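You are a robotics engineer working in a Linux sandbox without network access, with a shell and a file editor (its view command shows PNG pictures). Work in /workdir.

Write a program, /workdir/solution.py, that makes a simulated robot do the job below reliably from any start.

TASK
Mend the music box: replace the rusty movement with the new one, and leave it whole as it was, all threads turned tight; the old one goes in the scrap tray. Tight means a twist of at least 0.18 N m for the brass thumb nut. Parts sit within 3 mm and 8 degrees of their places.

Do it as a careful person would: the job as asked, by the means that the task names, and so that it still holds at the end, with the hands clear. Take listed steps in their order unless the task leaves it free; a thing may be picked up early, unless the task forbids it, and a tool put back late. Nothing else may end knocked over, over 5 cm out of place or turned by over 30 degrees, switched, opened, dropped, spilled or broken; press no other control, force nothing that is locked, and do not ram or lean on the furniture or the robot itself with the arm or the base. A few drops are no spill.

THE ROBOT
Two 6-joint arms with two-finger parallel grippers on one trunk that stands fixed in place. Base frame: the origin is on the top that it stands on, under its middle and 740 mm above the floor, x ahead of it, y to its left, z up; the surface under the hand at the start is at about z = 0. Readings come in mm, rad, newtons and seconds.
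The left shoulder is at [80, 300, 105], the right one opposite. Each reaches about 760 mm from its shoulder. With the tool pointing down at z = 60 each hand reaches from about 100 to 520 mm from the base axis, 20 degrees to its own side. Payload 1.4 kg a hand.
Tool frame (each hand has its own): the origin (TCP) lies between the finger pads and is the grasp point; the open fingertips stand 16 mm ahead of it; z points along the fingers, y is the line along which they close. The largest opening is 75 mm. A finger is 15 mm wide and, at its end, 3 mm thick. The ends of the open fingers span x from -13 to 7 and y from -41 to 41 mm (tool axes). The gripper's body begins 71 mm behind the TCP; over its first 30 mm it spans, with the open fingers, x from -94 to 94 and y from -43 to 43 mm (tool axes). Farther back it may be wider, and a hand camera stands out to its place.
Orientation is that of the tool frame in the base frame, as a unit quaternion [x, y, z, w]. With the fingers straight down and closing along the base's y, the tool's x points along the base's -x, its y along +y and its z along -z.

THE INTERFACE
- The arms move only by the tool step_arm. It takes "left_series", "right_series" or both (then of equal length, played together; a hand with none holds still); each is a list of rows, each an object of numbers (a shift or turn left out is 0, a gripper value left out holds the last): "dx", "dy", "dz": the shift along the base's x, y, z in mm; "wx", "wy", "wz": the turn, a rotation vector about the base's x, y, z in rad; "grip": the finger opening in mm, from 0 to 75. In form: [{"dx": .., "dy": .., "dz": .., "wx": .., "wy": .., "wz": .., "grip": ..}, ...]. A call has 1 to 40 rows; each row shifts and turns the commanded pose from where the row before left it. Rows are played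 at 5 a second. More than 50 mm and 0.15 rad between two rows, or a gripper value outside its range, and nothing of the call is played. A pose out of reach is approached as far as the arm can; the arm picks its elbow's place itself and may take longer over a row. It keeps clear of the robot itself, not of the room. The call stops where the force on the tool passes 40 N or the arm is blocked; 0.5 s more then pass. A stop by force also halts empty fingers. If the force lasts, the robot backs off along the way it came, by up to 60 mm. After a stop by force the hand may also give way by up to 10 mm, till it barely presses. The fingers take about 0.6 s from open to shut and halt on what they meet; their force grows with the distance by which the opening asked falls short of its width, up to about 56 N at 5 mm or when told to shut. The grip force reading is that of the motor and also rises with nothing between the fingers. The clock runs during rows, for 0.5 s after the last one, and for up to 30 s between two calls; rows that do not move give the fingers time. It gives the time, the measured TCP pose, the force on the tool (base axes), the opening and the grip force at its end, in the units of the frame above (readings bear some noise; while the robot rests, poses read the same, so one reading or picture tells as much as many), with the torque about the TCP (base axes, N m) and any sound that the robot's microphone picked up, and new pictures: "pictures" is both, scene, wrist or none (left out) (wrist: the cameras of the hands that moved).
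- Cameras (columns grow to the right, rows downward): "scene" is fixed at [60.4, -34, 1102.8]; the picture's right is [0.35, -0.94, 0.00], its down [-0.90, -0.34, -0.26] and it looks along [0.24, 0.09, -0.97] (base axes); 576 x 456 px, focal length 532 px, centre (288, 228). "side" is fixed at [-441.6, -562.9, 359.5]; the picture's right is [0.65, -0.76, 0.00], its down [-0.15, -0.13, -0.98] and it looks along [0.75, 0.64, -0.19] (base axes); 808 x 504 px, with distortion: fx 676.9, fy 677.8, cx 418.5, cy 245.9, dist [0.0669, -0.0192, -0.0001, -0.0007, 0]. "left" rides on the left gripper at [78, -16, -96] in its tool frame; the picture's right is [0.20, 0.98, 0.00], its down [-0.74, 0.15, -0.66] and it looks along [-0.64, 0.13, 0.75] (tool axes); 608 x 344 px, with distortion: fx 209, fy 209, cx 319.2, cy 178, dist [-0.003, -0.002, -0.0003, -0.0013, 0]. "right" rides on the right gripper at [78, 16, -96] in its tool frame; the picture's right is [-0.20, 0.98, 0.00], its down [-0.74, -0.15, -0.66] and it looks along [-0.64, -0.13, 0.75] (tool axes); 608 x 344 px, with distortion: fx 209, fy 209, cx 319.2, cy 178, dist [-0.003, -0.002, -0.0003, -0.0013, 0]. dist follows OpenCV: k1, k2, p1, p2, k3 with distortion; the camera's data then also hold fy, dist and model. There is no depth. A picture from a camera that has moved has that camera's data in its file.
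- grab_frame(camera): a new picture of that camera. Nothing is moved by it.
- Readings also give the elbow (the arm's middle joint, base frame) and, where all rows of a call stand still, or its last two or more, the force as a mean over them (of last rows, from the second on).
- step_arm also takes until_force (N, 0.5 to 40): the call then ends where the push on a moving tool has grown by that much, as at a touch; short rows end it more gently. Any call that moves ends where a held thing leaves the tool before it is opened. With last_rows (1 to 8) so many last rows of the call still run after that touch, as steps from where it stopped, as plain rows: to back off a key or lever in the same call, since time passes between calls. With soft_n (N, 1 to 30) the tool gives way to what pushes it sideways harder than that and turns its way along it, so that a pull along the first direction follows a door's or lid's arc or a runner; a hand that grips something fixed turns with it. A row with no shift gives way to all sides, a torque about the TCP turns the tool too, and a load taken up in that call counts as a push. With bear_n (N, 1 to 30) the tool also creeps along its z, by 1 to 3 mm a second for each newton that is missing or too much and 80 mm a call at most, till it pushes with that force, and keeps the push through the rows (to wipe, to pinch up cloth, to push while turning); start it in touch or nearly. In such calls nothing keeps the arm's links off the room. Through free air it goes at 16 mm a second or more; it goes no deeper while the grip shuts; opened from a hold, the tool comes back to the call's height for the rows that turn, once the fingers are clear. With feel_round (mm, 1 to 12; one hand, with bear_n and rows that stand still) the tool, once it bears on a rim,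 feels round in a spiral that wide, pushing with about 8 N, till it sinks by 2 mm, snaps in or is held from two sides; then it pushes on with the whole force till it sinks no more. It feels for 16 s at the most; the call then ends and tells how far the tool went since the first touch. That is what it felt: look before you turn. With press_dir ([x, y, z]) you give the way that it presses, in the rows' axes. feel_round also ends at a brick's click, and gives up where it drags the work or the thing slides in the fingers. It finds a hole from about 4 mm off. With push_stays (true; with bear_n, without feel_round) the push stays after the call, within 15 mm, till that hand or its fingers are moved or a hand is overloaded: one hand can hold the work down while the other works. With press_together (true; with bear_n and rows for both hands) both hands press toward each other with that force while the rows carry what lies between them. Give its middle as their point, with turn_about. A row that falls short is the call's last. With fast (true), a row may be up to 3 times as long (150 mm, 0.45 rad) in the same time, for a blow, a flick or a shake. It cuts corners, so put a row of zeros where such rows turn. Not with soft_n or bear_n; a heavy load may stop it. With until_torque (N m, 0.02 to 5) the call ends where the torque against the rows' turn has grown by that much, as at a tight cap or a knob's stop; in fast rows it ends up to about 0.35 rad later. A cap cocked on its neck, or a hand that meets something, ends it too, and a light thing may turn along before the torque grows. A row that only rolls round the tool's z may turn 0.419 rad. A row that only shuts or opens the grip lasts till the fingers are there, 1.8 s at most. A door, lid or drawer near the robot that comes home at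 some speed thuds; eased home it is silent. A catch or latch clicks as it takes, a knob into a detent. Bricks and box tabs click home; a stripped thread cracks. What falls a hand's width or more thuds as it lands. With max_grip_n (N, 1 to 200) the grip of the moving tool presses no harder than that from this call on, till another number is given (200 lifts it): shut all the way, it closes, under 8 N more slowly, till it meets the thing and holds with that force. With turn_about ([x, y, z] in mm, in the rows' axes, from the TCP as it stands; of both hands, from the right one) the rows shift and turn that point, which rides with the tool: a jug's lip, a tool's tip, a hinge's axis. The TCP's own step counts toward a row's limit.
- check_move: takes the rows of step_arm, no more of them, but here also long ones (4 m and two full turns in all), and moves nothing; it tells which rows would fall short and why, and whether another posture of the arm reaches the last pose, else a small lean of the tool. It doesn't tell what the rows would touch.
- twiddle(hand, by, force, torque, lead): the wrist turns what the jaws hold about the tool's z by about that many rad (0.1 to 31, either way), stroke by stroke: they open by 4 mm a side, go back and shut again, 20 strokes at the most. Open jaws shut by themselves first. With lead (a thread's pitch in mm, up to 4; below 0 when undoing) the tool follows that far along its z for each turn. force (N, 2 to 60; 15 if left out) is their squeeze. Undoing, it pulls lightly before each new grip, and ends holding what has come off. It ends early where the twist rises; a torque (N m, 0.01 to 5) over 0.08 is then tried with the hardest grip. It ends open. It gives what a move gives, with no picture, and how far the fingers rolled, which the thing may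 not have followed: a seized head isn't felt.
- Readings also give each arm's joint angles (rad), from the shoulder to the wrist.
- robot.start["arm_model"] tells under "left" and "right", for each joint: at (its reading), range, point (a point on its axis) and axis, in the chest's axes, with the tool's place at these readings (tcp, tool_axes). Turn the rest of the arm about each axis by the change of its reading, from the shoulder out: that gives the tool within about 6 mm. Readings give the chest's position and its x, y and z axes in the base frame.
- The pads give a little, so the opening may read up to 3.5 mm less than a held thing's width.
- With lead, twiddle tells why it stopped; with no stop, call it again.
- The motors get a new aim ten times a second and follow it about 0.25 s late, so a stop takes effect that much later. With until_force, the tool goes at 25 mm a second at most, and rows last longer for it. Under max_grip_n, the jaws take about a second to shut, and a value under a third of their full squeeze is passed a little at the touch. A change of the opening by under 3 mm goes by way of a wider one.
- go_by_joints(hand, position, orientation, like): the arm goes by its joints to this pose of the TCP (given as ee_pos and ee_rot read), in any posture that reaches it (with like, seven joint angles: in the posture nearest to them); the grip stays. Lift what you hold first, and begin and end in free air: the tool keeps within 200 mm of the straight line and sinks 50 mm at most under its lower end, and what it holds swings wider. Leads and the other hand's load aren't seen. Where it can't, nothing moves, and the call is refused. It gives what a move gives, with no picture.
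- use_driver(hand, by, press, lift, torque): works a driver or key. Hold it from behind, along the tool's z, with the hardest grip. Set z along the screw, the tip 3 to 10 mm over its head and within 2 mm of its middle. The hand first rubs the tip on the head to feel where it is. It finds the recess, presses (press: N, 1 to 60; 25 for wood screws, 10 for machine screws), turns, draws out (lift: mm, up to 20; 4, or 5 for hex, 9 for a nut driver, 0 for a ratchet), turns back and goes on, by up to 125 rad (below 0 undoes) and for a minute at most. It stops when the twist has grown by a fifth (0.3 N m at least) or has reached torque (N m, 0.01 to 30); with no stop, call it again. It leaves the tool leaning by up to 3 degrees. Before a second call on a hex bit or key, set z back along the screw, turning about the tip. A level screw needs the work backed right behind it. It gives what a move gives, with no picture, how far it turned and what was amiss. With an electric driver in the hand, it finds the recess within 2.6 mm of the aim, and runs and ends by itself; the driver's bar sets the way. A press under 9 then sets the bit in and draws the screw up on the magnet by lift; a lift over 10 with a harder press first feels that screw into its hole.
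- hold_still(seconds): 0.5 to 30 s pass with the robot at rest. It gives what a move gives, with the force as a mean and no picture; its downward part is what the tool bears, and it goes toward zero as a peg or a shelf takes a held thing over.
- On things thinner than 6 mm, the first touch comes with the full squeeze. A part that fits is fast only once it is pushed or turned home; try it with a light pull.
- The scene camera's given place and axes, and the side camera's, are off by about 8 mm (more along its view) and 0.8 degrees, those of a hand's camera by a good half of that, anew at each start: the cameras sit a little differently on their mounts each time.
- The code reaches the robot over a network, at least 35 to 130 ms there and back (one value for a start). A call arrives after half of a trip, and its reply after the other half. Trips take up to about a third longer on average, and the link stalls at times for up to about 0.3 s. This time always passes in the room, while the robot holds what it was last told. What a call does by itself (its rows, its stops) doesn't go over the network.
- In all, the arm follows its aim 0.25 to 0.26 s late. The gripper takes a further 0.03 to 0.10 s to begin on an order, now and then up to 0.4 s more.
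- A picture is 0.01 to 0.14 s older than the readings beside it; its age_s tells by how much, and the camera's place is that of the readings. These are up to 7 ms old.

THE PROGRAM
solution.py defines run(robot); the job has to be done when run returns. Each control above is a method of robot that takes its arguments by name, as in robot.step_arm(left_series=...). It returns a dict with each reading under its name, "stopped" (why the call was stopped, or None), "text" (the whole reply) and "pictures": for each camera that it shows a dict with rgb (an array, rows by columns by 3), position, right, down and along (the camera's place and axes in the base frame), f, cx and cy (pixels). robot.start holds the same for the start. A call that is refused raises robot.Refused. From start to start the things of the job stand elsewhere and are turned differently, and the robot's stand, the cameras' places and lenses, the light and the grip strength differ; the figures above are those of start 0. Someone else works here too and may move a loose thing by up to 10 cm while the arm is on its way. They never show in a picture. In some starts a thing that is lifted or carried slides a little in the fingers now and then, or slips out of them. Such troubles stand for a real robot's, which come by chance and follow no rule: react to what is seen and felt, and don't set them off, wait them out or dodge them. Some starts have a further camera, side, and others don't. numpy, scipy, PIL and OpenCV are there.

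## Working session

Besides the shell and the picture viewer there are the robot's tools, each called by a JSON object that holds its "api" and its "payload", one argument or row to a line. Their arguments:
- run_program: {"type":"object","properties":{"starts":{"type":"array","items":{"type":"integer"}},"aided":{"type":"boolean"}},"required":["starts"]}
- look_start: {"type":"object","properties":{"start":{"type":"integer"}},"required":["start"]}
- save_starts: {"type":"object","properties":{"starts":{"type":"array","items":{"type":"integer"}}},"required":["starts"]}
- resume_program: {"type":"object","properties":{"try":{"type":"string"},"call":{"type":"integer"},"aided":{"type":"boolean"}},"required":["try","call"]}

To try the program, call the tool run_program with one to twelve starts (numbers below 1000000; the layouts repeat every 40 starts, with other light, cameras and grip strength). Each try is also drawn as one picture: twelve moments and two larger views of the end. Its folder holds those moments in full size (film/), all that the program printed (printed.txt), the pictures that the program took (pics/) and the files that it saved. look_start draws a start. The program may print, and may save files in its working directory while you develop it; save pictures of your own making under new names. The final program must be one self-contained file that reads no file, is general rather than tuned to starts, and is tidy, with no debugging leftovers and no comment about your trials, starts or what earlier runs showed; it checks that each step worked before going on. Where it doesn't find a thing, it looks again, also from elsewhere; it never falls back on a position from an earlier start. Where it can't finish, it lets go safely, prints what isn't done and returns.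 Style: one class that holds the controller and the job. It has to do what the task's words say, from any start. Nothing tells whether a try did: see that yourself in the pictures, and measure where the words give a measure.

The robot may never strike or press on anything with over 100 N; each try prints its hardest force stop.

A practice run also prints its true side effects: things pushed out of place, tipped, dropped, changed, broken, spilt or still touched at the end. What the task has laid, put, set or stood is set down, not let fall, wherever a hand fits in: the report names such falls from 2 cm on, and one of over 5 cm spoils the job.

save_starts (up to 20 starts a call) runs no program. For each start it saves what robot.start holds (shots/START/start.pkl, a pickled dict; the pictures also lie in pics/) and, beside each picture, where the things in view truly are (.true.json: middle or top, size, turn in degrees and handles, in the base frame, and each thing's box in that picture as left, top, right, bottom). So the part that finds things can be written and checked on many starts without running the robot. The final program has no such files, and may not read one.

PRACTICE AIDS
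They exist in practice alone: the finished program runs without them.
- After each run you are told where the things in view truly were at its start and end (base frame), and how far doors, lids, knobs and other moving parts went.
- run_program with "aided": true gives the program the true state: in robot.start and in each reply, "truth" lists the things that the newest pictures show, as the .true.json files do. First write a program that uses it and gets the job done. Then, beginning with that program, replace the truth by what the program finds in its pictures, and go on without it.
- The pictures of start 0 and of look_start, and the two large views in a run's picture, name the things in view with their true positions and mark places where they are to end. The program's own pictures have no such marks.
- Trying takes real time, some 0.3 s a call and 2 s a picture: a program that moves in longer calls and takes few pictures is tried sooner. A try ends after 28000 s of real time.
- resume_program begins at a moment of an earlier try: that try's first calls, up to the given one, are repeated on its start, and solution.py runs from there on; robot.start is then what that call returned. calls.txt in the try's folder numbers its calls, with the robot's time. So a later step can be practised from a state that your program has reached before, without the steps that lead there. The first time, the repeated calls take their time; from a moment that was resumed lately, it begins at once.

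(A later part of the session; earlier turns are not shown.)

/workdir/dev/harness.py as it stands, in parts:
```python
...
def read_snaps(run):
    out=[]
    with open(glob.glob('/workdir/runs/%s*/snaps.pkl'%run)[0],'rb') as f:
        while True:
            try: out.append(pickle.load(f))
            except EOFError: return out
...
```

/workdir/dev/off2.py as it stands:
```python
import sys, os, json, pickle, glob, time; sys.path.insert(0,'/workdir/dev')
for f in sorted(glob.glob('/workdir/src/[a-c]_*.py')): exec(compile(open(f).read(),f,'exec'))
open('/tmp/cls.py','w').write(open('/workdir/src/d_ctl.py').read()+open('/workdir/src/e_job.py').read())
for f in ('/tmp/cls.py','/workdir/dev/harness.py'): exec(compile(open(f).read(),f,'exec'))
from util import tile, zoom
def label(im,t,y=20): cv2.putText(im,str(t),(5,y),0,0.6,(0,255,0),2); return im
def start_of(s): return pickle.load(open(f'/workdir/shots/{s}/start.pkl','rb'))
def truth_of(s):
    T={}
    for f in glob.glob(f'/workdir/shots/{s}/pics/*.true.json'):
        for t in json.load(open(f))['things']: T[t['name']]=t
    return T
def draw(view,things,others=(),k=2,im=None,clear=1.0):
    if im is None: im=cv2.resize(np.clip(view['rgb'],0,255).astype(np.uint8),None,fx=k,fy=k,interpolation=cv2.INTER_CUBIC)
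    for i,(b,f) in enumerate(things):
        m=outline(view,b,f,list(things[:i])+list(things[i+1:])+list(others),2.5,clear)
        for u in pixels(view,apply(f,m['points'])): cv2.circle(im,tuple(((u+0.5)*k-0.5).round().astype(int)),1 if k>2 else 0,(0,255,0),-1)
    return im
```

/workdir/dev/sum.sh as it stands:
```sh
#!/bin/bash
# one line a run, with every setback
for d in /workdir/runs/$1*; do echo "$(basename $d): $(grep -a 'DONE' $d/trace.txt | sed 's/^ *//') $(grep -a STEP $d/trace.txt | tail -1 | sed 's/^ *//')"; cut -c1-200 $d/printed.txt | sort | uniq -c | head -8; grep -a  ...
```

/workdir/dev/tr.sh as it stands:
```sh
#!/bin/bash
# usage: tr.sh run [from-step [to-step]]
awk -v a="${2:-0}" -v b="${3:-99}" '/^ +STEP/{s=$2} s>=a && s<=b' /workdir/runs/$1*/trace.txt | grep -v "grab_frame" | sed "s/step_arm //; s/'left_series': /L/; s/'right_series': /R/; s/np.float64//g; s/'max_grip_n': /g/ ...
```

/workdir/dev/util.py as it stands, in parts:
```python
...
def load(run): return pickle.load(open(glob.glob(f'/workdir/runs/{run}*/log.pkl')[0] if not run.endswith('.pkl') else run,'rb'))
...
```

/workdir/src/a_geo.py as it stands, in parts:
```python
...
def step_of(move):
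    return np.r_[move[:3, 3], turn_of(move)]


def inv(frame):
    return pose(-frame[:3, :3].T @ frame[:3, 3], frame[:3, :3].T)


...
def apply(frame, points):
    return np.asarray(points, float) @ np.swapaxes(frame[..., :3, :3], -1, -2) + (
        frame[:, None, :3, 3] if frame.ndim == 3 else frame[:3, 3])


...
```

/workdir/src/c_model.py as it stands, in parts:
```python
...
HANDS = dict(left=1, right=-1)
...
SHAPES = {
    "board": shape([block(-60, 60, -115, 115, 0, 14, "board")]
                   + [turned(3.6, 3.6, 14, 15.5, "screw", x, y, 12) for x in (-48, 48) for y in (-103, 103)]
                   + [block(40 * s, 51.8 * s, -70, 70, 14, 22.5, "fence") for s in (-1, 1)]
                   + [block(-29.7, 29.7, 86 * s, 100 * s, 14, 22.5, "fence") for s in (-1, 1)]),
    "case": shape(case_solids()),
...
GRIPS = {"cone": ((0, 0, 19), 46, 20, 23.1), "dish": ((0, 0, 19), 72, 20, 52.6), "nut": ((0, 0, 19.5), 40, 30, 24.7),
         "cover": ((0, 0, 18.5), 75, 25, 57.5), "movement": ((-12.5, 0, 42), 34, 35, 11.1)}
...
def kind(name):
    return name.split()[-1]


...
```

{"api": "run_program", "payload": {
  "starts": [0,2,3,9,12,17,28,30],
  "aided": true
}}

```text
start 0: the program ran to its end; ended at 889 s after 449 calls; force stops 0; side effects: none; picture: runs/017_start0/film.png
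truly, at the start (base frame, mm): new movement middle [175.0, 101.0, 40.0], turned -65.0 degrees; pale wooden cover middle [340.0, 180.0, 58.0], turned -90.0 degrees; silver ring dish middle [340.0, 180.0, 70.0], turned -90.0 degrees; pink ring cone middle [340.0, 180.0, 103.0], turned -90.0 degrees; brass thumb nut middle [340.0, 247.0, 69.0], turned -90.0 degrees; brass thumb nut middle [340.0, 113.0, 69.0], turned -90.0 degrees; music scrap top [321.0, -104.0, 4.0], turned -74.0 degrees; music box case middle [340.0, 180.0, 44.0], turned -90.0 degrees; leaflet middle [591.0, 266.0, 133.0], turned -101.0 degrees; scrap tray middle [321.0, -104.0, 11.0], turned -74.0 degrees; blue parts mat middle [152.0, 32.0, 2.0], turned -120.0 degrees
truly, at the end (base frame, mm): new movement middle [340.0, 166.0, 59.0], turned -90.0 degrees; pale wooden cover middle [339.0, 179.0, 58.0], turned -90.0 degrees; silver ring dish middle [339.0, 179.0, 70.0], turned -85.0 degrees; pink ring cone middle [339.0, 179.0, 103.0], turned -106.0 degrees; brass thumb nut middle [341.0, 247.0, 69.0], turned 27.0 degrees; brass thumb nut middle [339.0, 113.0, 69.0], turned 25.0 degrees; rusty movement middle [318.0, -105.0, 41.0], turned -74.0 degrees; music scrap top [321.0, -104.0, 4.0], turned -74.0 degrees; music box case middle [340.0, 180.0, 44.0], turned -91.0 degrees; scrap tray middle [321.0, -104.0, 11.0], turned -74.0 degrees; leaflet middle [591.0, 266.0, 133.0], turned -101.0 degrees; blue parts mat middle [152.0, 32.0, 3.0], turned -120.0 degrees

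start 2: the program ran to its end; ended at 990 s after 488 calls; force stops 0; side effects: none; picture: runs/017_start2/film.png
truly, at the start (base frame, mm): new movement middle [73.0, -122.0, 42.0], turned -89.0 degrees; pale wooden cover middle [240.0, 30.0, 58.0], turned -90.0 degrees; silver ring dish middle [240.0, 30.0, 70.0], turned -90.0 degrees; pink ring cone middle [240.0, 30.0, 103.0], turned -90.0 degrees; brass thumb nut middle [240.0, 97.0, 69.0], turned -90.0 degrees; brass thumb nut middle [240.0, -37.0, 69.0], turned -90.0 degrees; music scrap top [268.0, -186.0, 4.0], turned -111.0 degrees; scrap tray middle [268.0, -186.0, 11.0], turned -111.0 degrees; leaflet middle [502.0, 27.0, 133.0], turned -89.0 degrees; music box case middle [240.0, 30.0, 44.0], turned -90.0 degrees; blue parts mat middle [84.0, -165.0, 2.0], turned -72.0 degrees
truly, at the end (base frame, mm): new movement middle [240.0, 17.0, 59.0], turned -91.0 degrees; pale wooden cover middle [239.0, 30.0, 58.0], turned -91.0 degrees; silver ring dish middle [240.0, 30.0, 69.0], turned 127.0 degrees; pink ring cone middle [241.0, 30.0, 103.0], turned 164.0 degrees; brass thumb nut middle [241.0, 97.0, 69.0], turned 41.0 degrees; brass thumb nut middle [239.0, -37.0, 69.0], turned 8.0 degrees; rusty movement middle [267.0, -186.0, 41.0], turned -109.0 degrees; music scrap top [268.0, -186.0, 4.0], turned -111.0 degrees; scrap tray middle [268.0, -186.0, 11.0], turned -111.0 degrees; blue parts mat middle [84.0, -166.0, 3.0], turned -72.0 degrees; music box case middle [240.0, 30.0, 44.0], turned -91.0 degrees

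start 3: the program ran to its end; ended at 418 s after 192 calls; force stops 0; side effects: none; picture: runs/017_start3/film.png
truly, at the start (base frame, mm): new movement middle [180.0, -48.0, 37.0], turned 19.0 degrees; pale wooden cover middle [340.0, 80.0, 58.0], turned -90.0 degrees; silver ring dish middle [340.0, 80.0, 70.0], turned -90.0 degrees; pink ring cone middle [340.0, 80.0, 103.0], turned -90.0 degrees; brass thumb nut middle [340.0, 147.0, 69.0], turned -90.0 degrees; brass thumb nut middle [340.0, 13.0, 69.0], turned -90.0 degrees; music scrap top [414.0, -133.0, 4.0], turned -90.0 degrees; scrap tray middle [414.0, -133.0, 11.0], turned -90.0 degrees; blue parts mat middle [290.0, -130.0, 3.0], turned -90.0 degrees; music box case middle [340.0, 80.0, 44.0], turned -90.0 degrees; leaflet middle [631.0, 148.0, 133.0], turned -91.0 degrees
truly, at the end (base frame, mm): new movement middle [180.0, -48.0, 37.0], turned 19.0 degrees; pale wooden cover middle [413.0, 127.0, 17.0], turned -90.0 degrees; silver ring dish middle [406.0, 251.0, 6.0], turned 112.0 degrees; pink ring cone middle [328.0, 251.0, 28.0], turned -90.0 degrees; brass thumb nut middle [330.0, 324.0, 7.0], turned 92.0 degrees; brass thumb nut middle [256.0, 255.0, 7.0], turned 113.0 degrees; rusty movement middle [340.0, 66.0, 59.0], turned -90.0 degrees; music scrap top [414.0, -133.0, 4.0], turned -90.0 degrees; blue parts mat middle [290.0, -130.0, 3.0], turned -90.0 degrees; scrap tray middle [414.0, -133.0, 11.0], turned -90.0 degrees
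Trying again: a move ended early: stopped in row 8 (left hand): the held thing left the tool; the commanded pose is now the measured one
Trying again: no hand can get at the cover
Trying again: no hand can get at the cover
Trying again: no hand can get at the cover
Trying again: no hand can get at the cover
Trying again: no hand can get at the cover
Trying again: no hand can get at the cover
Trying again: no hand can get at the cover
Trying again: no hand can get at the cover
Trying again: no hand can get at the cover
Trying again: no hand can get at the cover
FAILED take off the cover

start 9: the program ran to its end; ended at 599 s after 312 calls; force stops 0; side effects: none; picture: runs/017_start9/film.png
truly, at the start (base frame, mm): new movement middle [213.0, -315.0, 37.0], turned 73.0 degrees; pale wooden cover middle [340.0, -20.0, 58.0], turned -90.0 degrees; silver ring dish middle [340.0, -20.0, 70.0], turned -90.0 degrees; pink ring cone middle [340.0, -20.0, 103.0], turned -90.0 degrees; brass thumb nut middle [340.0, 47.0, 69.0], turned -90.0 degrees; brass thumb nut middle [340.0, -87.0, 69.0], turned -90.0 degrees; music scrap top [433.0, -240.0, 4.0], turned -96.0 degrees; scrap tray middle [433.0, -240.0, 11.0], turned -96.0 degrees; blue parts mat middle [290.0, -230.0, 3.0], turned -90.0 degrees; leaflet middle [541.0, 94.0, 133.0], turned -86.0 degrees; music box case middle [340.0, -20.0, 44.0], turned -90.0 degrees
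truly, at the end (base frame, mm): new movement middle [340.0, -33.0, 59.0], turned -90.0 degrees; pale wooden cover middle [339.0, -20.0, 61.0], turned -90.0 degrees; silver ring dish middle [298.0, -325.0, 6.0], turned -90.0 degrees; pink ring cone middle [226.0, -154.0, 28.0], turned -64.0 degrees; brass thumb nut middle [353.0, 160.0, 7.0], turned 92.0 degrees; brass thumb nut middle [369.0, -365.0, 7.0], turned 26.0 degrees; rusty movement middle [432.0, -242.0, 41.0], turned -97.0 degrees; music scrap top [433.0, -240.0, 4.0], turned -96.0 degrees; blue parts mat middle [290.0, -230.0, 3.0], turned -90.0 degrees; music box case middle [340.0, -20.0, 44.0], turned -90.0 degrees; scrap tray middle [433.0, -240.0, 11.0], turned -96.0 degrees; leaflet middle [541.0, 94.0, 133.0], turned -86.0 degrees
Trying again: the cover is 3 mm and 2 degrees off
Trying again: no hand can get at the cover
Trying again: no hand can get at the cover
Trying again: no hand can get at the cover
Trying again: no hand can get at the cover
Trying again: no hand can get at the cover
Trying again: no hand can get at the cover
Trying again: no hand can get at the cover
Trying again: no hand can get at the cover
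Trying again: no hand can get at the cover
Trying again: no hand can get at the cover
FAILED fit the cover

start 12: the program ran to its end; ended at 565 s after 307 calls; force stops 0; side effects: none; picture: runs/017_start12/film.png
truly, at the start (base frame, mm): new movement middle [216.0, -280.0, 40.0], turned -153.0 degrees; pale wooden cover middle [340.0, -20.0, 58.0], turned -90.0 degrees; silver ring dish middle [340.0, -20.0, 70.0], turned -90.0 degrees; pink ring cone middle [340.0, -20.0, 103.0], turned -90.0 degrees; brass thumb nut middle [340.0, 47.0, 69.0], turned -90.0 degrees; brass thumb nut middle [340.0, -87.0, 69.0], turned -90.0 degrees; music scrap top [423.0, -249.0, 4.0], turned -99.0 degrees; scrap tray middle [423.0, -249.0, 11.0], turned -99.0 degrees; blue parts mat middle [278.0, -254.0, 2.0], turned -69.0 degrees; leaflet middle [614.0, -106.0, 133.0], turned -87.0 degrees; music box case middle [340.0, -20.0, 44.0], turned -90.0 degrees
truly, at the end (base frame, mm): new movement middle [339.0, -34.0, 59.0], turned -90.0 degrees; pale wooden cover middle [340.0, -20.0, 63.0], turned -90.0 degrees; silver ring dish middle [211.0, -151.0, 6.0], turned -69.0 degrees; pink ring cone middle [314.0, -348.0, 28.0], turned -91.0 degrees; brass thumb nut middle [328.0, 153.0, 7.0], turned 88.0 degrees; brass thumb nut middle [392.0, -368.0, 7.0], turned 26.0 degrees; rusty movement middle [422.0, -252.0, 41.0], turned -99.0 degrees; music scrap top [423.0, -249.0, 4.0], turned -99.0 degrees; music box case middle [340.0, -21.0, 44.0], turned -90.0 degrees; leaflet middle [614.0, -106.0, 133.0], turned -87.0 degrees; scrap tray middle [423.0, -249.0, 11.0], turned -99.0 degrees; blue parts mat middle [279.0, -254.0, 3.0], turned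 -69.0 degrees
Trying again: the fingers didn't close on the cover
Trying again: the fingers didn't close on the cover
Trying again: the cover is 5 mm and 0 degrees off
Trying again: no hand can get at the cover
Trying again: no hand can get at the cover
Trying again: no hand can get at the cover
Trying again: no hand can get at the cover
Trying again: no hand can get at the cover
Trying again: no hand can get at the cover
Trying again: no hand can get at the cover
Trying again: no hand can get at the cover
Trying again: no hand can get at the cover
Trying again: no hand can get at the cover
FAILED fit the cover

start 17: the program ran to its end; ended at 1027 s after 498 calls; force stops 0; side effects: none; picture: runs/017_start17/film.png
truly, at the start (base frame, mm): new movement middle [124.0, 188.0, 37.0], turned 168.0 degrees; pale wooden cover middle [240.0, 130.0, 58.0], turned -90.0 degrees; silver ring dish middle [240.0, 130.0, 70.0], turned -90.0 degrees; pink ring cone middle [240.0, 130.0, 103.0], turned -90.0 degrees; brass thumb nut middle [240.0, 197.0, 69.0], turned -90.0 degrees; brass thumb nut middle [240.0, 63.0, 69.0], turned -90.0 degrees; music scrap top [348.0, -138.0, 4.0], turned -83.0 degrees; leaflet middle [445.0, 220.0, 133.0], turned -74.0 degrees; scrap tray middle [348.0, -138.0, 11.0], turned -83.0 degrees; music box case middle [240.0, 130.0, 44.0], turned -90.0 degrees; blue parts mat middle [190.0, -80.0, 3.0], turned -90.0 degrees; white stock tub middle [568.0, -694.0, 35.0], turned -90.0 degrees
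truly, at the end (base frame, mm): new movement middle [240.0, 117.0, 59.0], turned -91.0 degrees; pale wooden cover middle [241.0, 131.0, 58.0], turned -91.0 degrees; silver ring dish middle [241.0, 131.0, 69.0], turned -79.0 degrees; pink ring cone middle [241.0, 130.0, 103.0], turned 74.0 degrees; brass thumb nut middle [241.0, 197.0, 69.0], turned 44.0 degrees; brass thumb nut middle [239.0, 63.0, 69.0], turned 51.0 degrees; rusty movement middle [349.0, -138.0, 41.0], turned -83.0 degrees; music scrap top [348.0, -138.0, 4.0], turned -83.0 degrees; music box case middle [240.0, 130.0, 44.0], turned -91.0 degrees; leaflet middle [445.0, 220.0, 133.0], turned -74.0 degrees; scrap tray middle [348.0, -138.0, 11.0], turned -83.0 degrees; blue parts mat middle [190.0, -80.0, 3.0], turned -90.0 degrees; white stock tub middle [568.0, -694.0, 35.0], turned -90.0 degrees

start 28: the program ran to its end; ended at 477 s after 281 calls; force stops 0; side effects: music nut1 is still touched; picture: runs/017_start28/film.png
truly, at the start (base frame, mm): new movement middle [323.0, -237.0, 37.0], turned 62.0 degrees; pale wooden cover middle [340.0, 80.0, 58.0], turned -90.0 degrees; silver ring dish middle [340.0, 80.0, 70.0], turned -90.0 degrees; pink ring cone middle [340.0, 80.0, 103.0], turned -90.0 degrees; brass thumb nut middle [340.0, 147.0, 69.0], turned -90.0 degrees; brass thumb nut middle [340.0, 13.0, 69.0], turned -90.0 degrees; music scrap top [425.0, -145.0, 4.0], turned -90.0 degrees; scrap tray middle [425.0, -145.0, 11.0], turned -90.0 degrees; blue parts mat middle [290.0, -130.0, 3.0], turned -90.0 degrees; music box case middle [340.0, 80.0, 44.0], turned -90.0 degrees; leaflet middle [601.0, -29.0, 133.0], turned -91.0 degrees
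truly, at the end (base frame, mm): new movement middle [323.0, -237.0, 37.0], turned 62.0 degrees; pale wooden cover middle [339.0, 79.0, 58.0], turned -90.0 degrees; silver ring dish middle [271.0, 253.0, 6.0], turned 134.0 degrees; pink ring cone middle [347.0, 254.0, 28.0], turned 135.0 degrees; brass thumb nut middle [223.0, 177.0, 7.0], turned 70.0 degrees; brass thumb nut middle [341.0, 13.0, 92.0], turned -82.0 degrees; rusty movement middle [339.0, 66.0, 59.0], turned -90.0 degrees; music scrap top [425.0, -145.0, 4.0], turned -90.0 degrees; music box case middle [339.0, 79.0, 44.0], turned -90.0 degrees; blue parts mat middle [290.0, -130.0, 3.0], turned -90.0 degrees; scrap tray middle [425.0, -145.0, 11.0], turned -90.0 degrees; leaflet middle [601.0, -29.0, 133.0], turned -91.0 degrees
FAILED take off the right nut

start 30: the program ran to its end; ended at 398 s after 187 calls; force stops 0; side effects: none; picture: runs/017_start30/film.png
truly, at the start (base frame, mm): new movement middle [128.0, -221.0, 37.0], turned 179.0 degrees; pale wooden cover middle [290.0, -20.0, 58.0], turned -90.0 degrees; silver ring dish middle [290.0, -20.0, 70.0], turned -90.0 degrees; pink ring cone middle [290.0, -20.0, 103.0], turned -90.0 degrees; brass thumb nut middle [290.0, 47.0, 69.0], turned -90.0 degrees; brass thumb nut middle [290.0, -87.0, 69.0], turned -90.0 degrees; music scrap top [368.0, -222.0, 4.0], turned -84.0 degrees; scrap tray middle [368.0, -222.0, 11.0], turned -84.0 degrees; blue parts mat middle [240.0, -230.0, 3.0], turned -90.0 degrees; music box case middle [290.0, -20.0, 44.0], turned -90.0 degrees; leaflet middle [560.0, -14.0, 133.0], turned -91.0 degrees
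truly, at the end (base frame, mm): new movement middle [128.0, -221.0, 37.0], turned 179.0 degrees; pale wooden cover middle [290.0, -21.0, 58.0], turned -90.0 degrees; silver ring dish middle [392.0, -351.0, 6.0], turned -90.0 degrees; pink ring cone middle [318.0, -351.0, 28.0], turned -90.0 degrees; brass thumb nut middle [280.0, 152.0, 7.0], turned 93.0 degrees; brass thumb nut middle [297.0, -417.0, 7.0], turned -179.0 degrees; rusty movement middle [290.0, -34.0, 59.0], turned -90.0 degrees; music scrap top [368.0, -222.0, 4.0], turned -84.0 degrees; blue parts mat middle [240.0, -230.0, 3.0], turned -90.0 degrees; scrap tray middle [368.0, -222.0, 11.0], turned -84.0 degrees
Trying again: a move ended early: stopped in row 9 (right hand): the held thing left the tool; the commanded pose is now the measured one
FAILED take off the cover
```

```bash
cd /workdir; dev/sum.sh 017 | grep -v "no hand"; for s in 3 30; do echo "=== $s"; W=260 dev/tr.sh 017_start$s/ 5 5 2>/dev/null | head -0; awk '/STEP 5/{p=1} p' runs/017_start$s/trace.txt | grep -v grab_frame | sed "s/step_arm //" | cut -c1-260 | head -40; done
```

```text
017_start0: DONE 889.2 real 1381 cpu 60 STEP 15 clear the hands call 448 t 884.2 real 1376 cpu 60
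017_start12:  STEP 8 fit the cover call 252 t 479.4 real 756 cpu 49
      1 FAILED fit the cover
      1 Trying again: the cover is 5 mm and 0 degrees off
      2 Trying again: the fingers didn't close on the cover
RuntimeError: the cover couldn't be moved
017_start17: DONE 1027.2 real 1539 cpu 70 STEP 15 clear the hands call 497 t 1021.9 real 1535 cpu 70
017_start2: DONE 990.0 real 1492 cpu 64 STEP 15 clear the hands call 487 t 984.7 real 1488 cpu 64
017_start28:  STEP 4 take off the right nut call 104 t 237.9 real 392 cpu 38
      1 FAILED take off the right nut
RuntimeError: a straight move is out of reach
017_start3:  STEP 5 take off the cover call 162 t 365.0 real 561 cpu 32
      1 FAILED take off the cover
      1 Trying again: a move ended early: stopped in row 8 (left hand): the held thing left the tool; the commanded pose is now the measured one
RuntimeError: the cover couldn't be moved
017_start30:  STEP 5 take off the cover call 176 t 371.1 real 584 cpu 37
      1 FAILED take off the cover
      1 Trying again: a move ended early: stopped in row 9 (right hand): the held thing left the tool; the commanded pose is now the measured one
RuntimeError: a move ended early: stopped in row 9 (right hand): the held thing left the tool; the commanded pose is now the measured one
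RuntimeError: the cover can't be found
017_start9:  STEP 8 fit the cover call 247 t 492.5 real 770 cpu 44
      1 FAILED fit the cover
      1 Trying again: the cover is 3 mm and 2 degrees off
RuntimeError: the cover couldn't be moved
=== 3
    STEP 5 take off the cover call 162 t 365.0 real 561 cpu 32
    choose cover left yaw -1.58 lean 0.00
    choose cover left yaw -1.58 lean 0.00
163 {'left_series': 30} t 372.0 [341.7, 80.2, 92.3] F [-0.6, -0.2, 1.6] T [0.04, -0.01, 0.05] g 74.9 0.0 
    look board 0.57 case 0.28 rusty 0.50 cover 0.56 | tool [-0.4 -0.4 92.3]
165 {'left_series': 5} t 374.1 [342.6, 80.2, 74.3] F [-0.4, -0.3, 1.3] T [-0.01, 0.06, 0.02] g 74.9 0.0 
    look board 0.50 case 0.27 rusty 0.53 cover 0.63 | tool [ 0.2 -1.1 74.2]
    truth cover [([340.0, 79.0, 58.0], -90.0, 0, 54.0)] est [342.4  75.6  54.1] -1 board [342.7  76. ]
    settled [0.69 1.58 0.42]
167 {'left_series': 2, 'max_grip_n': 25} t 376.6 [342.2, 81.0, 74.6] F [-1.4, 1.8, 0.1] T [0.0, -0.01, 0.01] g 57.3 26.0 
168 {'left_series': 9} t 379.0 [343.7, 79.4, 120.8] F [-1.6, 2.1, -2.4] T [-0.01, -0.06, -0.01] g 57.3 25.8 
    look board 0.48 case 0.45 cover 0.75 | tool [  1.7  -2.1 121.1] held [  2.   -2.5 101.1] in hand [-0.1  0.1 20. ] tilt 1.1
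    truth cover [([341.0, 78.0, 104.0], -90.0, 1, 100.0)] est [344.7  73.8 101.1] -1 board [342.7  76. ]
    free spot [335. 400.   0.] 1.56
170 {'left_series': 33} t 381.5 [368.3, 135.7, 132.3] F [-6.2, 4.3, -2.9] T [0.01, -0.06, -0.05] g 37.1 0.0 stopped in row 8 (left hand): the held thing left the tool; the commanded pose is now the measured one stopped in row 8 (left hand): the held thing left
171 {'left_series': 31} t 388.4 [179.0, 450.1, 146.5] F [2.1, 2.5, 1.0] T [0.0, 0.04, -0.03] g 1.0 0.1 
    spot scene cover True [416. 123.  -0.] -1
    RECOVERED cover
173 {'left_series': 2, 'max_grip_n': 200} t 390.4 [179.0, 447.9, 144.9] F [0.0, 1.3, 1.2] T [0.01, 0.0, -0.01] g 74.9 0.1 
174 {'left_series': 6} t 392.2 [179.4, 445.8, 167.2] F [-1.2, -1.4, -1.2] T [0.01, -0.03, 0.0] g 74.9 0.0 
    RECOVERED cover
175 {'left_series': 2, 'max_grip_n': 200} t 393.3 [179.4, 445.0, 165.5] F [0.5, 2.1, 1.9] T [-0.03, 0.02, -0.02] g 74.9 0.0 
176 {'left_series': 6} t 395.1 [180.0, 444.1, 187.4] F [-0.8, -0.8, -2.1] T [0.04, 0.0, -0.05] g 74.9 0.0 
    RECOVERED cover
177 {'left_series': 2, 'max_grip_n': 200} t 396.2 [179.2, 443.0, 184.8] F [0.4, 1.7, 1.4] T [0.04, 0.01, -0.01] g 74.9 0.0 
178 {'left_series': 6} t 398.0 [178.6, 440.5, 205.6] F [-0.4, 0.5, -0.3] T [-0.01, 0.04, 0.0] g 74.9 0.1 
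    RECOVERED cover
179 {'left_series': 2, 'max_grip_n': 200} t 399.1 [179.0, 439.5, 204.8] F [-1.0, 0.4, 0.7] T [-0.02, -0.01, -0.01] g 74.9 0.1 
180 {'left_series': 6} t 400.9 [179.9, 438.4, 226.3] F [-1.2, -0.4, -2.1] T [0.03, -0.03, 0.01] g 74.9 0.1 
    RECOVERED cover
181 {'left_series': 2, 'max_grip_n': 200} t 402.0 [180.0, 436.3, 223.5] F [0.6, 0.7, -0.3] T [-0.03, 0.0, 0.01] g 74.9 0.0 
182 {'left_series': 6} t 403.8 [182.6, 435.6, 244.1] F [-0.4, -0.4, -2.9] T [0.03, -0.02, 0.03] g 74.9 0.1 
    RECOVERED cover
183 {'left_series': 2, 'max_grip_n': 200} t 404.9 [184.5, 433.9, 242.1] F [-0.5, 0.5, 2.6] T [-0.06, 0.03, -0.07] g 74.9 0.0 
184 {'left_series': 6} t 406.7 [187.8, 433.0, 263.6] F [-1.9, -1.0, -1.7] T [0.02, -0.02, 0.01] g 74.9 0.1 
    RECOVERED cover
185 {'left_series': 2, 'max_grip_n': 200} t 407.8 [188.6, 431.8, 262.2] F [-1.1, 1.0, 1.3] T [-0.03, 0.02, -0.05] g 74.9 0.1 
186 {'left_series': 6} t 409.6 [191.5, 430.0, 284.4] F [-0.6, 0.0, -2.6] T [0.02, -0.05, 0.0] g 74.9 0.1 
    RECOVERED cover
187 {'left_series': 2, 'max_grip_n': 200} t 410.7 [193.2, 427.7, 283.3] F [-0.6, 1.3, 2.7] T [-0.05, 0.01, -0.05] g 74.9 0.2 
=== 30
    STEP 5 take off the cover call 176 t 371.1 real 584 cpu 37
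    choose cover right yaw 1.54 lean 0.00
    choose cover right yaw 1.54 lean 0.00
177 {'right_series': 40} t 379.9 [316.4, -71.2, 121.0] F [1.1, 1.2, 0.5] T [-0.05, 0.03, -0.05] g 74.9 0.0 
178 {'right_series': 9} t 382.3 [286.0, -13.2, 91.6] F [1.4, 2.0, 1.5] T [0.01, 0.03, -0.07] g 74.9 0.1 
    look board 0.46 case 0.43 rusty 0.56 cover 0.63 | tool [ 0.  -2.2 89.4]
180 {'right_series': 5} t 384.2 [287.6, -11.7, 80.9] F [-0.2, -0.1, 1.0] T [-0.01, 0.03, 0.03] g 74.9 0.1 
    look board 0.55 case 0.35 rusty 0.58 cover 0.63 | tool [ 1.6 -0.9 78.6]
    truth cover [([291.0, -21.0, 58.0], -90.0, 0, 54.0)] est [290.5 -22.7  54.2] -1 board [290.1 -22.3]
182 {'right_series': 7} t 386.7 [286.9, -11.8, 74.5] F [-1.3, -1.4, 0.0] T [-0.06, 0.01, -0.03] g 74.9 0.0 
    settled [ 0.73 -0.48  0.49]
183 {'right_series': 2, 'max_grip_n': 25} t 388.6 [286.6, -12.0, 75.0] F [-1.6, -0.5, -1.1] T [-0.02, -0.03, 0.01] g 57.7 23.1 
184 {'right_series': 9} t 390.9 [285.5, -11.9, 117.0] F [3.5, 4.3, 2.4] T [-0.08, -0.01, 0.02] g 34.3 0.0 stopped in row 9 (right hand): the held thing left the tool; the commanded pose is now the measured one stopped in row 9 (right hand): the held thing left
185 {'right_series': 23} t 396.1 [192.0, -457.6, 150.1] F [2.2, -2.4, 1.6] T [-0.02, 0.05, 0.0] g 0.0 25.3 
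    spot scene cover False
    spot scene cover False
    spot side cover False
    spot side cover False
    FAILED Traceback (most recent call last):
  File "solution.py", line 1246, in bring
    self.take_up(name, base)
    ~~~~~~~~~~~~^^^^^^^^^^^^
  File "solution.py", line 1150, in take_up
    self.slide(hand, raised(self.at(hand), SEATS[name][3][0] + 5 if seated else 20), lean=0.2)
    ~~~~~~~~~~^^^^^^^^^^^^^^^^^^^^^^^^^^^^^^^^^^^^^^^^^^^^^^^^^^^^^^^^^^^^^^^^^^^^^^^^^^^^^^^^
  File "solution.py", line 880, in slide
    self.play(hand, sum((self.line(hand, a, b, pace, lean) for a, b in zip(poses, goals)), []), rest=1, **options)
    ~~~~~~~~~^^^^^^^^^^^^^^^^^^^^^^^^^^^^^^^^^^^^^^^^^^^^^^^^^^^^^^^^^^^^^^^^^^^^^^^^^^^^^^^^^^^^^^^^^^^^^^^^^^^^^
  File "solution.py", line 834, in play
    raise RuntimeError("a move ended early: %s" % (reply["stopped"] or "out of reach"))
RuntimeError: a move ended early: stopped in row 9 (right hand): the held thing left the tool; the commanded pose is now the measured one

During handling of the above exception, another exception occurred:

Traceback (most recent call last):
  File "solution.py", line 1487, in develop
    try: step()
         ~~~~^^
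  File "solution.py", line 1384, in <lambda>
    + [("take off the cover", lambda: self.bring("cover")),
```

```bash
cd /workdir; export OMP_NUM_THREADS=1 OPENBLAS_NUM_THREADS=1; cat > dev/inhand.py <<'E'
exec(open('/workdir/dev/off2.py').read())
for d in sorted(glob.glob('/workdir/runs/%s*'%sys.argv[1])):
    run=os.path.basename(d); S=read_snaps(run+'/' if 0 else run) if 0 else None
    S=[]
    with open(d+'/snaps.pkl','rb') as f:
        while True:
            try: S.append(pickle.load(f))
            except EOFError: break
    out=[]; cur=None
    for n,tag,s in S:
        if tag!='look': continue
        h=[(k,p) for k,p in s['parent'].items() if p in HANDS and k in SHAPES]
        if not h: cur=None; continue
        k=h[0][0]
        if cur is None or cur[0]!=k: cur=[k,s['frames'][k],0,0,n]; out.append(cur)
        st=step_of(inv(cur[1])@s['frames'][k]); cur[2]=max(cur[2],np.linalg.norm(st[:3])); cur[3]=max(cur[3],np.degrees(np.linalg.norm(st[3:5])))
    print(run,' '.join('%s@%d z%.1f:%.1f/%.0f°'%(c[0][:3],c[4],apply(c[1],GRIPS[kind(c[0])][0])[2],c[2],c[3]) for c in out))
E
python3 dev/inhand.py 017; for s in 12 9; do echo "=== $s"; awk '/STEP 8/{p=1} p' runs/017_start$s/trace.txt | grep -v grab_frame | sed "s/step_arm //" | cut -c1-220 | awk '/RECOVERED/{c++} c<(("'$s'"=="12")?3:1)' ; done
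```

```text
017_start0 con@21 z0.9:0.1/0° dis@35 z0.2:0.1/0° lef@92 z1.3:0.4/1° rig@153 z0.5:0.4/0° cov@171 z0.1:0.2/0° rus@185 z-0.2:0.3/0° new@200 z0.8:1.9/2° cov@227 z-0.4:0.3/0° rig@262 z-0.1:0.1/0° lef@342 z-0.0:0.3/0° dis@417 z2.7:0.5/1° con@436 z1.4:0.1/0°
017_start12 con@21 z-0.7:0.2/0° dis@34 z0.7:0.1/0° lef@104 z1.7:0.6/0° rig@166 z0.4:0.3/0° cov@196 z-1.2:0.2/0° rus@210 z-0.0:0.4/0° new@227 z-1.2:1.1/2° cov@260 z-1.2:0.3/0°
017_start17 con@23 z0.2:0.1/0° dis@37 z1.2:0.2/0° lef@95 z3.1:0.1/0° rig@156 z1.0:0.3/0° cov@174 z-0.0:0.1/0° rus@188 z-1.1:0.2/0° rus@215 z-2.5:0.5/0° new@234 z0.5:0.9/1° cov@268 z0.2:0.2/0° rig@302 z-0.2:0.2/0° lef@381 z-0.2:0.4/1° dis@460 z-0.1:0.4/0° con@486 z-0.2:0.2/0°
017_start2 con@21 z-1.1:0.1/0° dis@35 z0.2:0.1/0° lef@94 z0.7:0.6/0° rig@169 z1.2:0.2/0° cov@187 z-1.4:0.3/0° rus@201 z-0.8:0.3/0° new@219 z0.5:1.2/1° cov@253 z-0.2:0.5/1° rig@283 z1.3:0.2/0° lef@370 z0.2:1.3/0° dis@451 z1.1:0.5/0° con@474 z0.3:0.3/1°
017_start28 con@22 z-1.0:0.5/0° dis@37 z0.3:0.2/0° lef@95 z-0.1:0.3/0° rig@279 z2.2:3.0/0°
017_start3 con@21 z-1.6:0.1/0° dis@34 z2.1:0.2/0° lef@92 z0.7:0.3/0° rig@153 z-0.3:0.3/0° cov@169 z1.5:0.0/0°
017_start30 con@21 z0.2:0.2/0° dis@35 z1.6:0.2/0° lef@105 z0.5:0.8/0° rig@166 z1.1:0.1/0°
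017_start9 con@23 z0.9:4.3/5° dis@37 z1.1:0.1/0° lef@108 z0.9:0.5/0° rig@169 z0.8:0.4/0° cov@187 z5.4:0.3/0° rus@202 z1.9:2.8/1° new@220 z-0.1:0.8/1° cov@259 z-1.2:0.5/1°
=== 12
    STEP 8 fit the cover call 252 t 479.4 real 756 cpu 49
    choose cover right yaw -0.02 lean 0.00
    choose cover right yaw -0.02 lean 0.00
253 {'right_series': 37} t 487.8 [247.8, -430.8, 52.8] F [0.4, 0.2, 1.4] T [0.0, 0.05, 0.04] g 75.0 0.0 
    look cover 0.87 | tool [ -90.6 -408.5   54. ]
    truth cover [([246.0, -424.0, 4.0], -180.0, 0, 0.0)] est [ 238.4 -428.    -0. ] -91 board [342.9 -25.1]
255 {'right_series': 8} t 490.1 [245.7, -428.9, 18.7] F [0.5, -0.2, 1.8] T [-0.01, 0.04, 0.08] g 75.0 0.1 
    look cover 0.87 | tool [ -92.5 -407.1   19.7]
    truth cover [([246.0, -424.0, 4.0], -180.0, 0, 0.0)] est [ 238.6 -427.9    0. ] -91 board [342.9 -25.1]
257 {'right_series': 7} t 492.2 [243.9, -427.4, 16.9] F [1.2, -0.1, 1.6] T [-0.04, 0.04, 0.02] g 75.0 0.1 
    settled [ 0.76 -0.89  0.34]
258 {'right_series': 2, 'max_grip_n': 25} t 494.2 [244.2, -426.8, 16.7] F [-1.1, 0.3, 0.1] T [0.01, -0.04, 0.01] g 57.5 25.6 
259 {'right_series': 5} t 495.8 [243.7, -426.2, 34.0] F [-0.3, -0.4, -2.8] T [-0.01, -0.01, 0.03] g 57.5 25.2 
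    look cover 0.84 | tool [ -94.7 -404.3   35. ] held [ -94.1 -404.5   17.7] in hand [-0.7 -0.3 17.3] tilt 0.7
    truth cover [([246.0, -424.0, 21.0], -180.0, 0, 17.0)] est [ 238.  -427.    17.3] -91 board [342.9 -25.1]
261 {'right_series': 22} t 500.9 [335.4, -15.6, 126.4] F [-2.9, -3.5, -2.4] T [0.03, 0.0, -0.09] g 57.5 25.8 
    look board 0.49 cover 0.63 | tool [ -5.2  -0.3 126.1] held [ -5.1   0.4 108.9] in hand [-0.5 -0.2 17.2] tilt 0.7
    truth cover [([335.0, -20.0, 112.0], -90.0, 0, 107.0)] est [338.  -24.7 108.9] -2 board [342.9 -25.1]
263 {'right_series': 3} t 502.3 [339.3, -17.8, 119.6] F [2.2, 3.7, 1.6] T [-0.04, 0.07, -0.04] g 57.5 26.0 
    look board 0.51 cover 0.64 | tool [ -2.   -2.5 119. ] held [ -1.9  -2.1 101.8] in hand [-0.5 -0.2 17.2] tilt 0.3
    truth cover [([337.0, -21.0, 105.0], -90.0, 1, 100.0)] est [341.1 -27.2 101.8] -2 board [342.9 -25.1]
265 {'right_series': 7} t 504.4 [339.0, -17.6, 113.2] F [-2.8, -1.3, -2.0] T [0.0, -0.01, -0.03] g 57.5 25.7 
266 {'right_series': 7} t 506.5 [340.2, -16.7, 118.7] F [-2.2, -2.8, -1.2] T [0.03, 0.02, 0.0] g 57.5 25.6 
267 {'right_series': 7} t 508.4 [340.2, -17.4, 115.9] F [-3.0, -2.2, -2.1] T [0.01, 0.01, -0.01] g 57.5 25.6 
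268 {'right_series': 7} t 510.4 [340.5, -18.0, 115.8] F [-3.8, -3.8, -3.4] T [0.05, 0.02, -0.03] g 57.5 26.1 
    settled [ 1.39 -1.55  0.26]
    look board 0.57 cover 0.64 | tool [ -0.6  -2.7 115.6] held [-0.5 -2.2 98.4] in hand [-0.5 -0.2 17.2] tilt 0.3
    truth cover [([339.0, -22.0, 101.0], -90.0, 0, 97.0)] est [342.5 -27.5  98.4] -2 board [342.9 -25.2]
270 {'right_series': 7} t 512.5 [340.5, -15.9, 117.8] F [1.2, 1.7, 0.5] T [-0.01, 0.03, -0.01] g 57.5 25.3 
271 {'right_series': 7} t 514.5 [339.9, -17.7, 116.8] F [-2.6, -3.1, -2.1] T [0.03, 0.04, 0.04] g 57.5 25.8 
272 {'right_series': 7} t 516.5 [340.2, -15.3, 116.5] F [1.1, 1.9, 1.0] T [-0.02, 0.03, 0.01] g 57.5 25.7 
273 {'right_series': 7} t 518.4 [340.2, -16.3, 119.9] F [-0.8, 0.5, 1.0] T [-0.02, 0.05, -0.05] g 57.5 25.3 
    settled [0.34 2.88 0.44]
274 {'right_series': 9} t 520.8 [339.5, -16.1, 105.3] F [0.9, 0.3, -0.8] T [0.04, 0.04, 0.01] g 57.5 26.0 
275 {'right_series': 4} t 522.1 [339.9, -15.9, 96.0] F [3.3, 3.6, 1.7] T [-0.02, 0.01, 0.01] g 57.5 25.3 
    look board 0.55 case 0.79 cover 0.63 | tool [-1.1 -1.  95.3] held [-1.  -0.5 78.2] in hand [-0.5 -0.2 17.1] tilt 0.3
    truth cover [([339.0, -20.0, 81.0], -90.0, 0, 76.0)] est [342.  -25.8  78.2] -2 board [342.8 -25.2]
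277 {'right_series': 7} t 524.3 [339.8, -16.3, 93.0] F [-2.0, -2.3, -1.7] T [0.0, 0.06, -0.02] g 57.5 25.7 
278 {'right_series': 7} t 526.3 [340.4, -16.4, 95.2] F [-2.5, -0.7, 0.0] T [0.06, 0.0, -0.03] g 57.5 25.7 
    settled [0.51 0.76 0.18]
    look board 0.59 new 0.16 cover 0.60 | tool [-0.5 -1.5 94.7] held [-0.3 -1.  77.6] in hand [-0.5 -0.2 17.1] tilt 0.2
    truth cover [([339.0, -20.0, 81.0], -90.0, 1, 76.0)] est [342.6 -26.3  77.6] -2 board [342.8 -25.2]
    settled [0.53 1.05 0.2 ]
280 {'right_series': 8} t 528.7 [340.0, -15.3, 85.1] F [0.8, 1.4, -0.4] T [-0.01, 0.03, 0.01] g 57.5 25.5 
281 {'right_series': 6} t 530.4 [340.6, -15.1, 77.3] F [2.6, 2.5, 6.5] T [0.0, 0.15, 0.02] g 57.5 25.9 
282 {'right_series': 5} t 532.0 [340.5, -15.2, 77.0] F [2.5, 4.2, 9.1] T [0.05, 0.11, 0.07] g 57.5 25.8 
283 {'right_series': 2, 'max_grip_n': 200} t 533.1 [340.0, -15.9, 77.7] F [-2.0, -2.1, -1.1] T [0.01, 0.0, -0.05] g 71.2 0.0 
284 {'right_series': 4} t 534.5 [339.7, -15.9, 93.9] F [-1.8, -2.7, -2.3] T [0.03, -0.02, 0.01] g 71.2 0.1 
    look board 0.56 case 0.23 new 0.22 cover 0.74 | tool [-0.9 -1.  92.6]
286 {'right_series': 2, 'max_grip_n': 200} t 535.8 [339.8, -16.4, 94.5] F [-1.5, -3.4, -1.8] T [0.07, -0.03, -0.04] g 75.0 0.0 
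287 {'right_series': 6} t 537.5 [339.7, -16.6, 120.6] F [-4.0, -5.0, -2.3] T [0.07, -0.01, -0.03] g 75.0 0.2 
    RECOVERED cover
288 {'right_series': 2, 'max_grip_n': 200} t 538.5 [339.8, -16.9, 122.2] F [-2.5, -2.9, -2.9] T [-0.02, 0.0, 0.01] g 75.0 0.1 
289 {'right_series': 6} t 540.3 [340.6, -15.9, 140.3] F [1.1, 1.5, -0.1] T [0.06, -0.01, 0.02] g 75.0 0.0 
    RECOVERED cover
290 {'right_series': 2, 'max_grip_n': 200} t 541.3 [340.2, -16.3, 141.5] F [-0.7, -1.3, -1.4] T [0.01, 0.02, -0.04] g 75.0 0.1 
291 {'right_series': 6} t 543.0 [339.8, -17.1, 167.8] F [5.0, 5.0, 3.6] T [-0.03, 0.05, 0.01] g 75.0 0.1 
=== 9
    STEP 8 fit the cover call 247 t 492.5 real 770 cpu 44
248 check_move {'left_series': 9} left hand would fall short: row 4, 5, 6, 7, 8, 9 (row 4: the arm would meet the other arm; short by 45.0 mm and 0.157 rad; another posture of the arm reaches the last pose)
249 check_move {'left_series': 8} left hand would fall short: row 4, 5, 6 (row 4: the arm would meet the other arm; short by 45.0 mm and 0.157 rad; another posture of the arm reaches the last pose)
    choose cover left yaw 0.84 lean 0.00
250 {'right_series': 40} t 501.6 [169.9, -449.2, 151.0] F [1.3, -0.6, -0.7] T [0.04, 0.02, 0.07] g 25.2 0.1 
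251 check_move {'left_series': 9} every row is in reach
    choose cover left yaw -2.30 lean 0.00
252 {'left_series': 40} t 510.3 [244.2, 145.0, 86.9] F [1.9, -2.5, 3.3] T [0.03, 0.03, 0.0] g 74.8 0.1 
253 {'left_series': 3} t 511.5 [244.7, 144.4, 58.9] F [-0.6, -1.0, 1.0] T [0.02, -0.06, 0.05] g 74.8 0.0 
    look board 0.30 case 0.18 new 0.31 cover 0.86 | tool [-89.9 185.6  52.3]
    truth cover [([251.0, 163.0, 4.0], -135.0, 0, 0.0)] est [234.7 174.9   0. ] -42 board [334.3  -4.7]
255 {'left_series': 7} t 513.8 [245.1, 144.1, 23.8] F [-0.3, -0.6, 1.2] T [0.11, 0.05, -0.03] g 74.8 0.1 
    look board 0.27 case 0.22 new 0.22 cover 0.81 | tool [-89.9 185.7  17.3]
    truth cover [([251.0, 163.0, 4.0], -135.0, 0, 0.0)] est [234.5 174.9   0. ] -42 board [334.3  -4.7]
    settled [ 0.84 -1.17  0.22]
257 {'left_series': 2, 'max_grip_n': 25} t 516.1 [245.4, 144.0, 24.1] F [-0.6, -0.9, 0.6] T [0.11, 0.06, 0.01] g 57.5 23.7 
258 {'left_series': 5} t 517.7 [244.5, 145.5, 42.7] F [0.2, -0.9, -2.0] T [0.0, -0.04, -0.01] g 57.5 22.9 
    look board 0.31 case 0.20 new 0.29 cover 0.79 | tool [-90.5 187.2  36.2] held [-90.7 186.9  18.9] in hand [-0.4  0.2 17.3] tilt 0.4
    truth cover [([249.0, 165.0, 23.0], -135.0, 0, 18.0)] est [233.2 176.8  18.9] -42 board [334.3  -4.7]
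260 {'left_series': 19} t 522.5 [341.2, -53.5, 127.6] F [-3.1, 4.1, -3.8] T [-0.32, -0.25, -0.03] g 57.5 23.0 
    look board 0.35 case 0.16 cover 0.75 | tool [ 11.2 -12.2 119.5] held [ 12.  -13.7 102.5] in hand [-0.4  0.2 17.1] tilt 4.3
    truth cover [([352.0, -32.0, 106.0], -89.0, 4, 96.0)] est [347.2 -17.9 102.5] 4 board [334.6  -4.9]
262 {'left_series': 5} t 524.3 [337.6, -51.4, 120.6] F [-0.3, 1.2, 0.0] T [-0.26, -0.14, -0.02] g 57.5 23.0 
    look board 0.41 case 0.22 cover 0.79 | tool [  8.1  -9.3 113.6] held [  8.6 -10.3  96.7] in hand [-0.4  0.1 16.9] tilt 2.6
    truth cover [([348.0, -30.0, 101.0], -89.0, 2, 93.0)] est [343.7 -14.6  96.7] 4 board [334.5  -4.8]
264 {'left_series': 7} t 526.5 [333.7, -49.3, 119.8] F [-4.2, 4.5, -1.1] T [-0.19, -0.16, 0.05] g 57.5 22.6 
265 {'left_series': 7} t 528.5 [335.8, -50.8, 120.4] F [0.1, -0.8, 1.9] T [-0.26, -0.18, 0.01] g 57.5 22.8 
266 {'left_series': 7} t 530.4 [335.4, -49.7, 120.0] F [-2.9, 2.1, -0.3] T [-0.33, -0.26, 0.04] g 57.5 22.7 
267 {'left_series': 7} t 532.4 [337.6, -49.7, 121.3] F [-2.8, 2.8, -3.2] T [-0.36, -0.25, 0.0] g 57.5 22.5 
    settled [10.7  -1.97  2.58]
    look board 0.48 cover 0.79 | tool [  6.8  -8.7 114.5] held [ 7.2 -9.8 97.6] in hand [-0.4  0.1 16.9] tilt 2.5
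    truth cover [([346.0, -29.0, 101.0], -90.0, 2, 94.0)] est [342.2 -14.1  97.6] 3 board [334.5  -4.7]
269 {'left_series': 7} t 534.5 [338.9, -51.9, 120.6] F [-2.5, 3.4, -0.8] T [-0.4, -0.27, 0.03] g 57.5 23.2 
270 {'left_series': 7} t 536.5 [338.8, -52.1, 120.8] F [-2.3, 3.7, -2.5] T [-0.41, -0.31, -0.06] g 57.5 23.0 
271 {'left_series': 7} t 538.5 [334.6, -48.5, 120.1] F [-1.9, 2.7, -0.3] T [-0.38, -0.26, 0.02] g 57.5 23.4 
272 {'left_series': 7} t 540.4 [339.2, -49.5, 120.7] F [-4.3, 5.7, -4.1] T [-0.45, -0.33, 0.04] g 57.5 22.9 
    settled [11.54 -2.41  2.55]
273 {'left_series': 9} t 542.8 [327.6, -38.4, 113.0] F [2.8, -3.1, -1.7] T [-0.35, -0.22, -0.07] g 57.5 23.1 
274 {'left_series': 4} t 544.1 [324.8, -31.5, 103.5] F [3.1, -5.5, 0.6] T [-0.17, -0.07, 0.01] g 57.5 23.2 
    look board 0.49 cover 0.70 | tool [-6.3  9.4 98.9] held [-6.8  9.6 81.8] in hand [-0.5  0.2 17.1] tilt 3.5
    truth cover [([333.0, -11.0, 85.0], -89.0, 4, 76.0)] est [327.2   4.4  81.7] 4 board [334.5  -4.8]
276 {'left_series': 7} t 546.3 [320.6, -25.3, 101.4] F [2.4, -4.1, 2.3] T [0.05, 0.03, 0.0] g 57.5 22.9 
277 {'left_series': 7} t 548.3 [321.7, -29.1, 100.4] F [-0.2, 0.2, 1.0] T [0.0, -0.02, 0.02] g 57.5 23.2 
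278 {'left_series': 7} t 550.2 [324.4, -30.8, 100.9] F [0.3, -1.0, 0.7] T [0.01, -0.04, 0.03] g 57.5 23.4 
279 {'left_series': 7} t 552.2 [326.8, -34.6, 99.4] F [-1.3, 0.4, -0.8] T [0.03, 0.0, 0.06] g 57.5 23.2 
    settled [7.99 0.69 2.17]
    look board 0.48 cover 0.71 | tool [-5.1  6.6 94.9] held [-5.4  6.5 77.8] in hand [-0.5  0.2 17.1] tilt 2.4
    truth cover [([334.0, -14.0, 82.0], -90.0, 2, 74.0)] est [328.8   1.4  77.7] 3 board [334.5  -4.8]
281 {'left_series': 7} t 554.4 [329.0, -36.6, 100.9] F [-0.8, 0.0, 1.4] T [-0.01, -0.02, 0.08] g 57.5 22.7 
282 {'left_series': 7} t 556.4 [330.2, -38.9, 98.1] F [0.8, -1.0, 1.1] T [0.01, -0.01, 0.02] g 57.5 23.2 
283 {'left_series': 7} t 558.3 [330.9, -39.9, 98.8] F [-2.8, 2.0, -1.9] T [-0.01, -0.02, -0.02] g 57.5 22.7 
284 {'left_series': 7} t 560.3 [331.0, -41.2, 99.2] F [-0.3, -1.1, 1.4] T [0.02, 0.03, 0.05] g 57.5 22.5 
    settled [1.05 0.1  0.44]
285 {'left_series': 7} t 562.2 [333.2, -42.0, 91.7] F [2.6, -3.9, 1.0] T [0.01, -0.02, 0.04] g 57.5 22.7 
286 {'left_series': 6} t 564.0 [333.8, -42.7, 82.2] F [1.9, -4.8, 3.2] T [0.17, 0.05, 0.02] g 57.5 23.0 
287 {'left_series': 5} t 565.6 [333.7, -42.7, 81.8] F [2.6, -5.3, 6.7] T [0.15, 0.12, 0.03] g 57.5 23.0 
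288 {'left_series': 2, 'max_grip_n': 200} t 566.7 [331.4, -39.8, 82.7] F [-0.3, 0.2, -0.8] T [-0.04, -0.04, 0.0] g 71.2 0.1 
289 {'left_series': 4} t 568.1 [327.4, -32.7, 102.4] F [-3.5, 4.0, -1.5] T [0.0, 0.01, 0.05] g 71.2 0.1 
    look board 0.49 case 0.44 new 0.29 cover 0.60 | tool [-5.   8.7 97.5]
291 {'left_series': 2, 'max_grip_n': 200} t 569.4 [326.1, -29.6, 104.6] F [-1.9, 1.4, -2.0] T [-0.04, -0.02, 0.04] g 75.0 0.1 
292 {'left_series': 6} t 571.2 [338.2, -47.6, 131.1] F [-3.2, 5.3, -3.7] T [-0.42, -0.33, -0.01] g 75.0 0.1 
```

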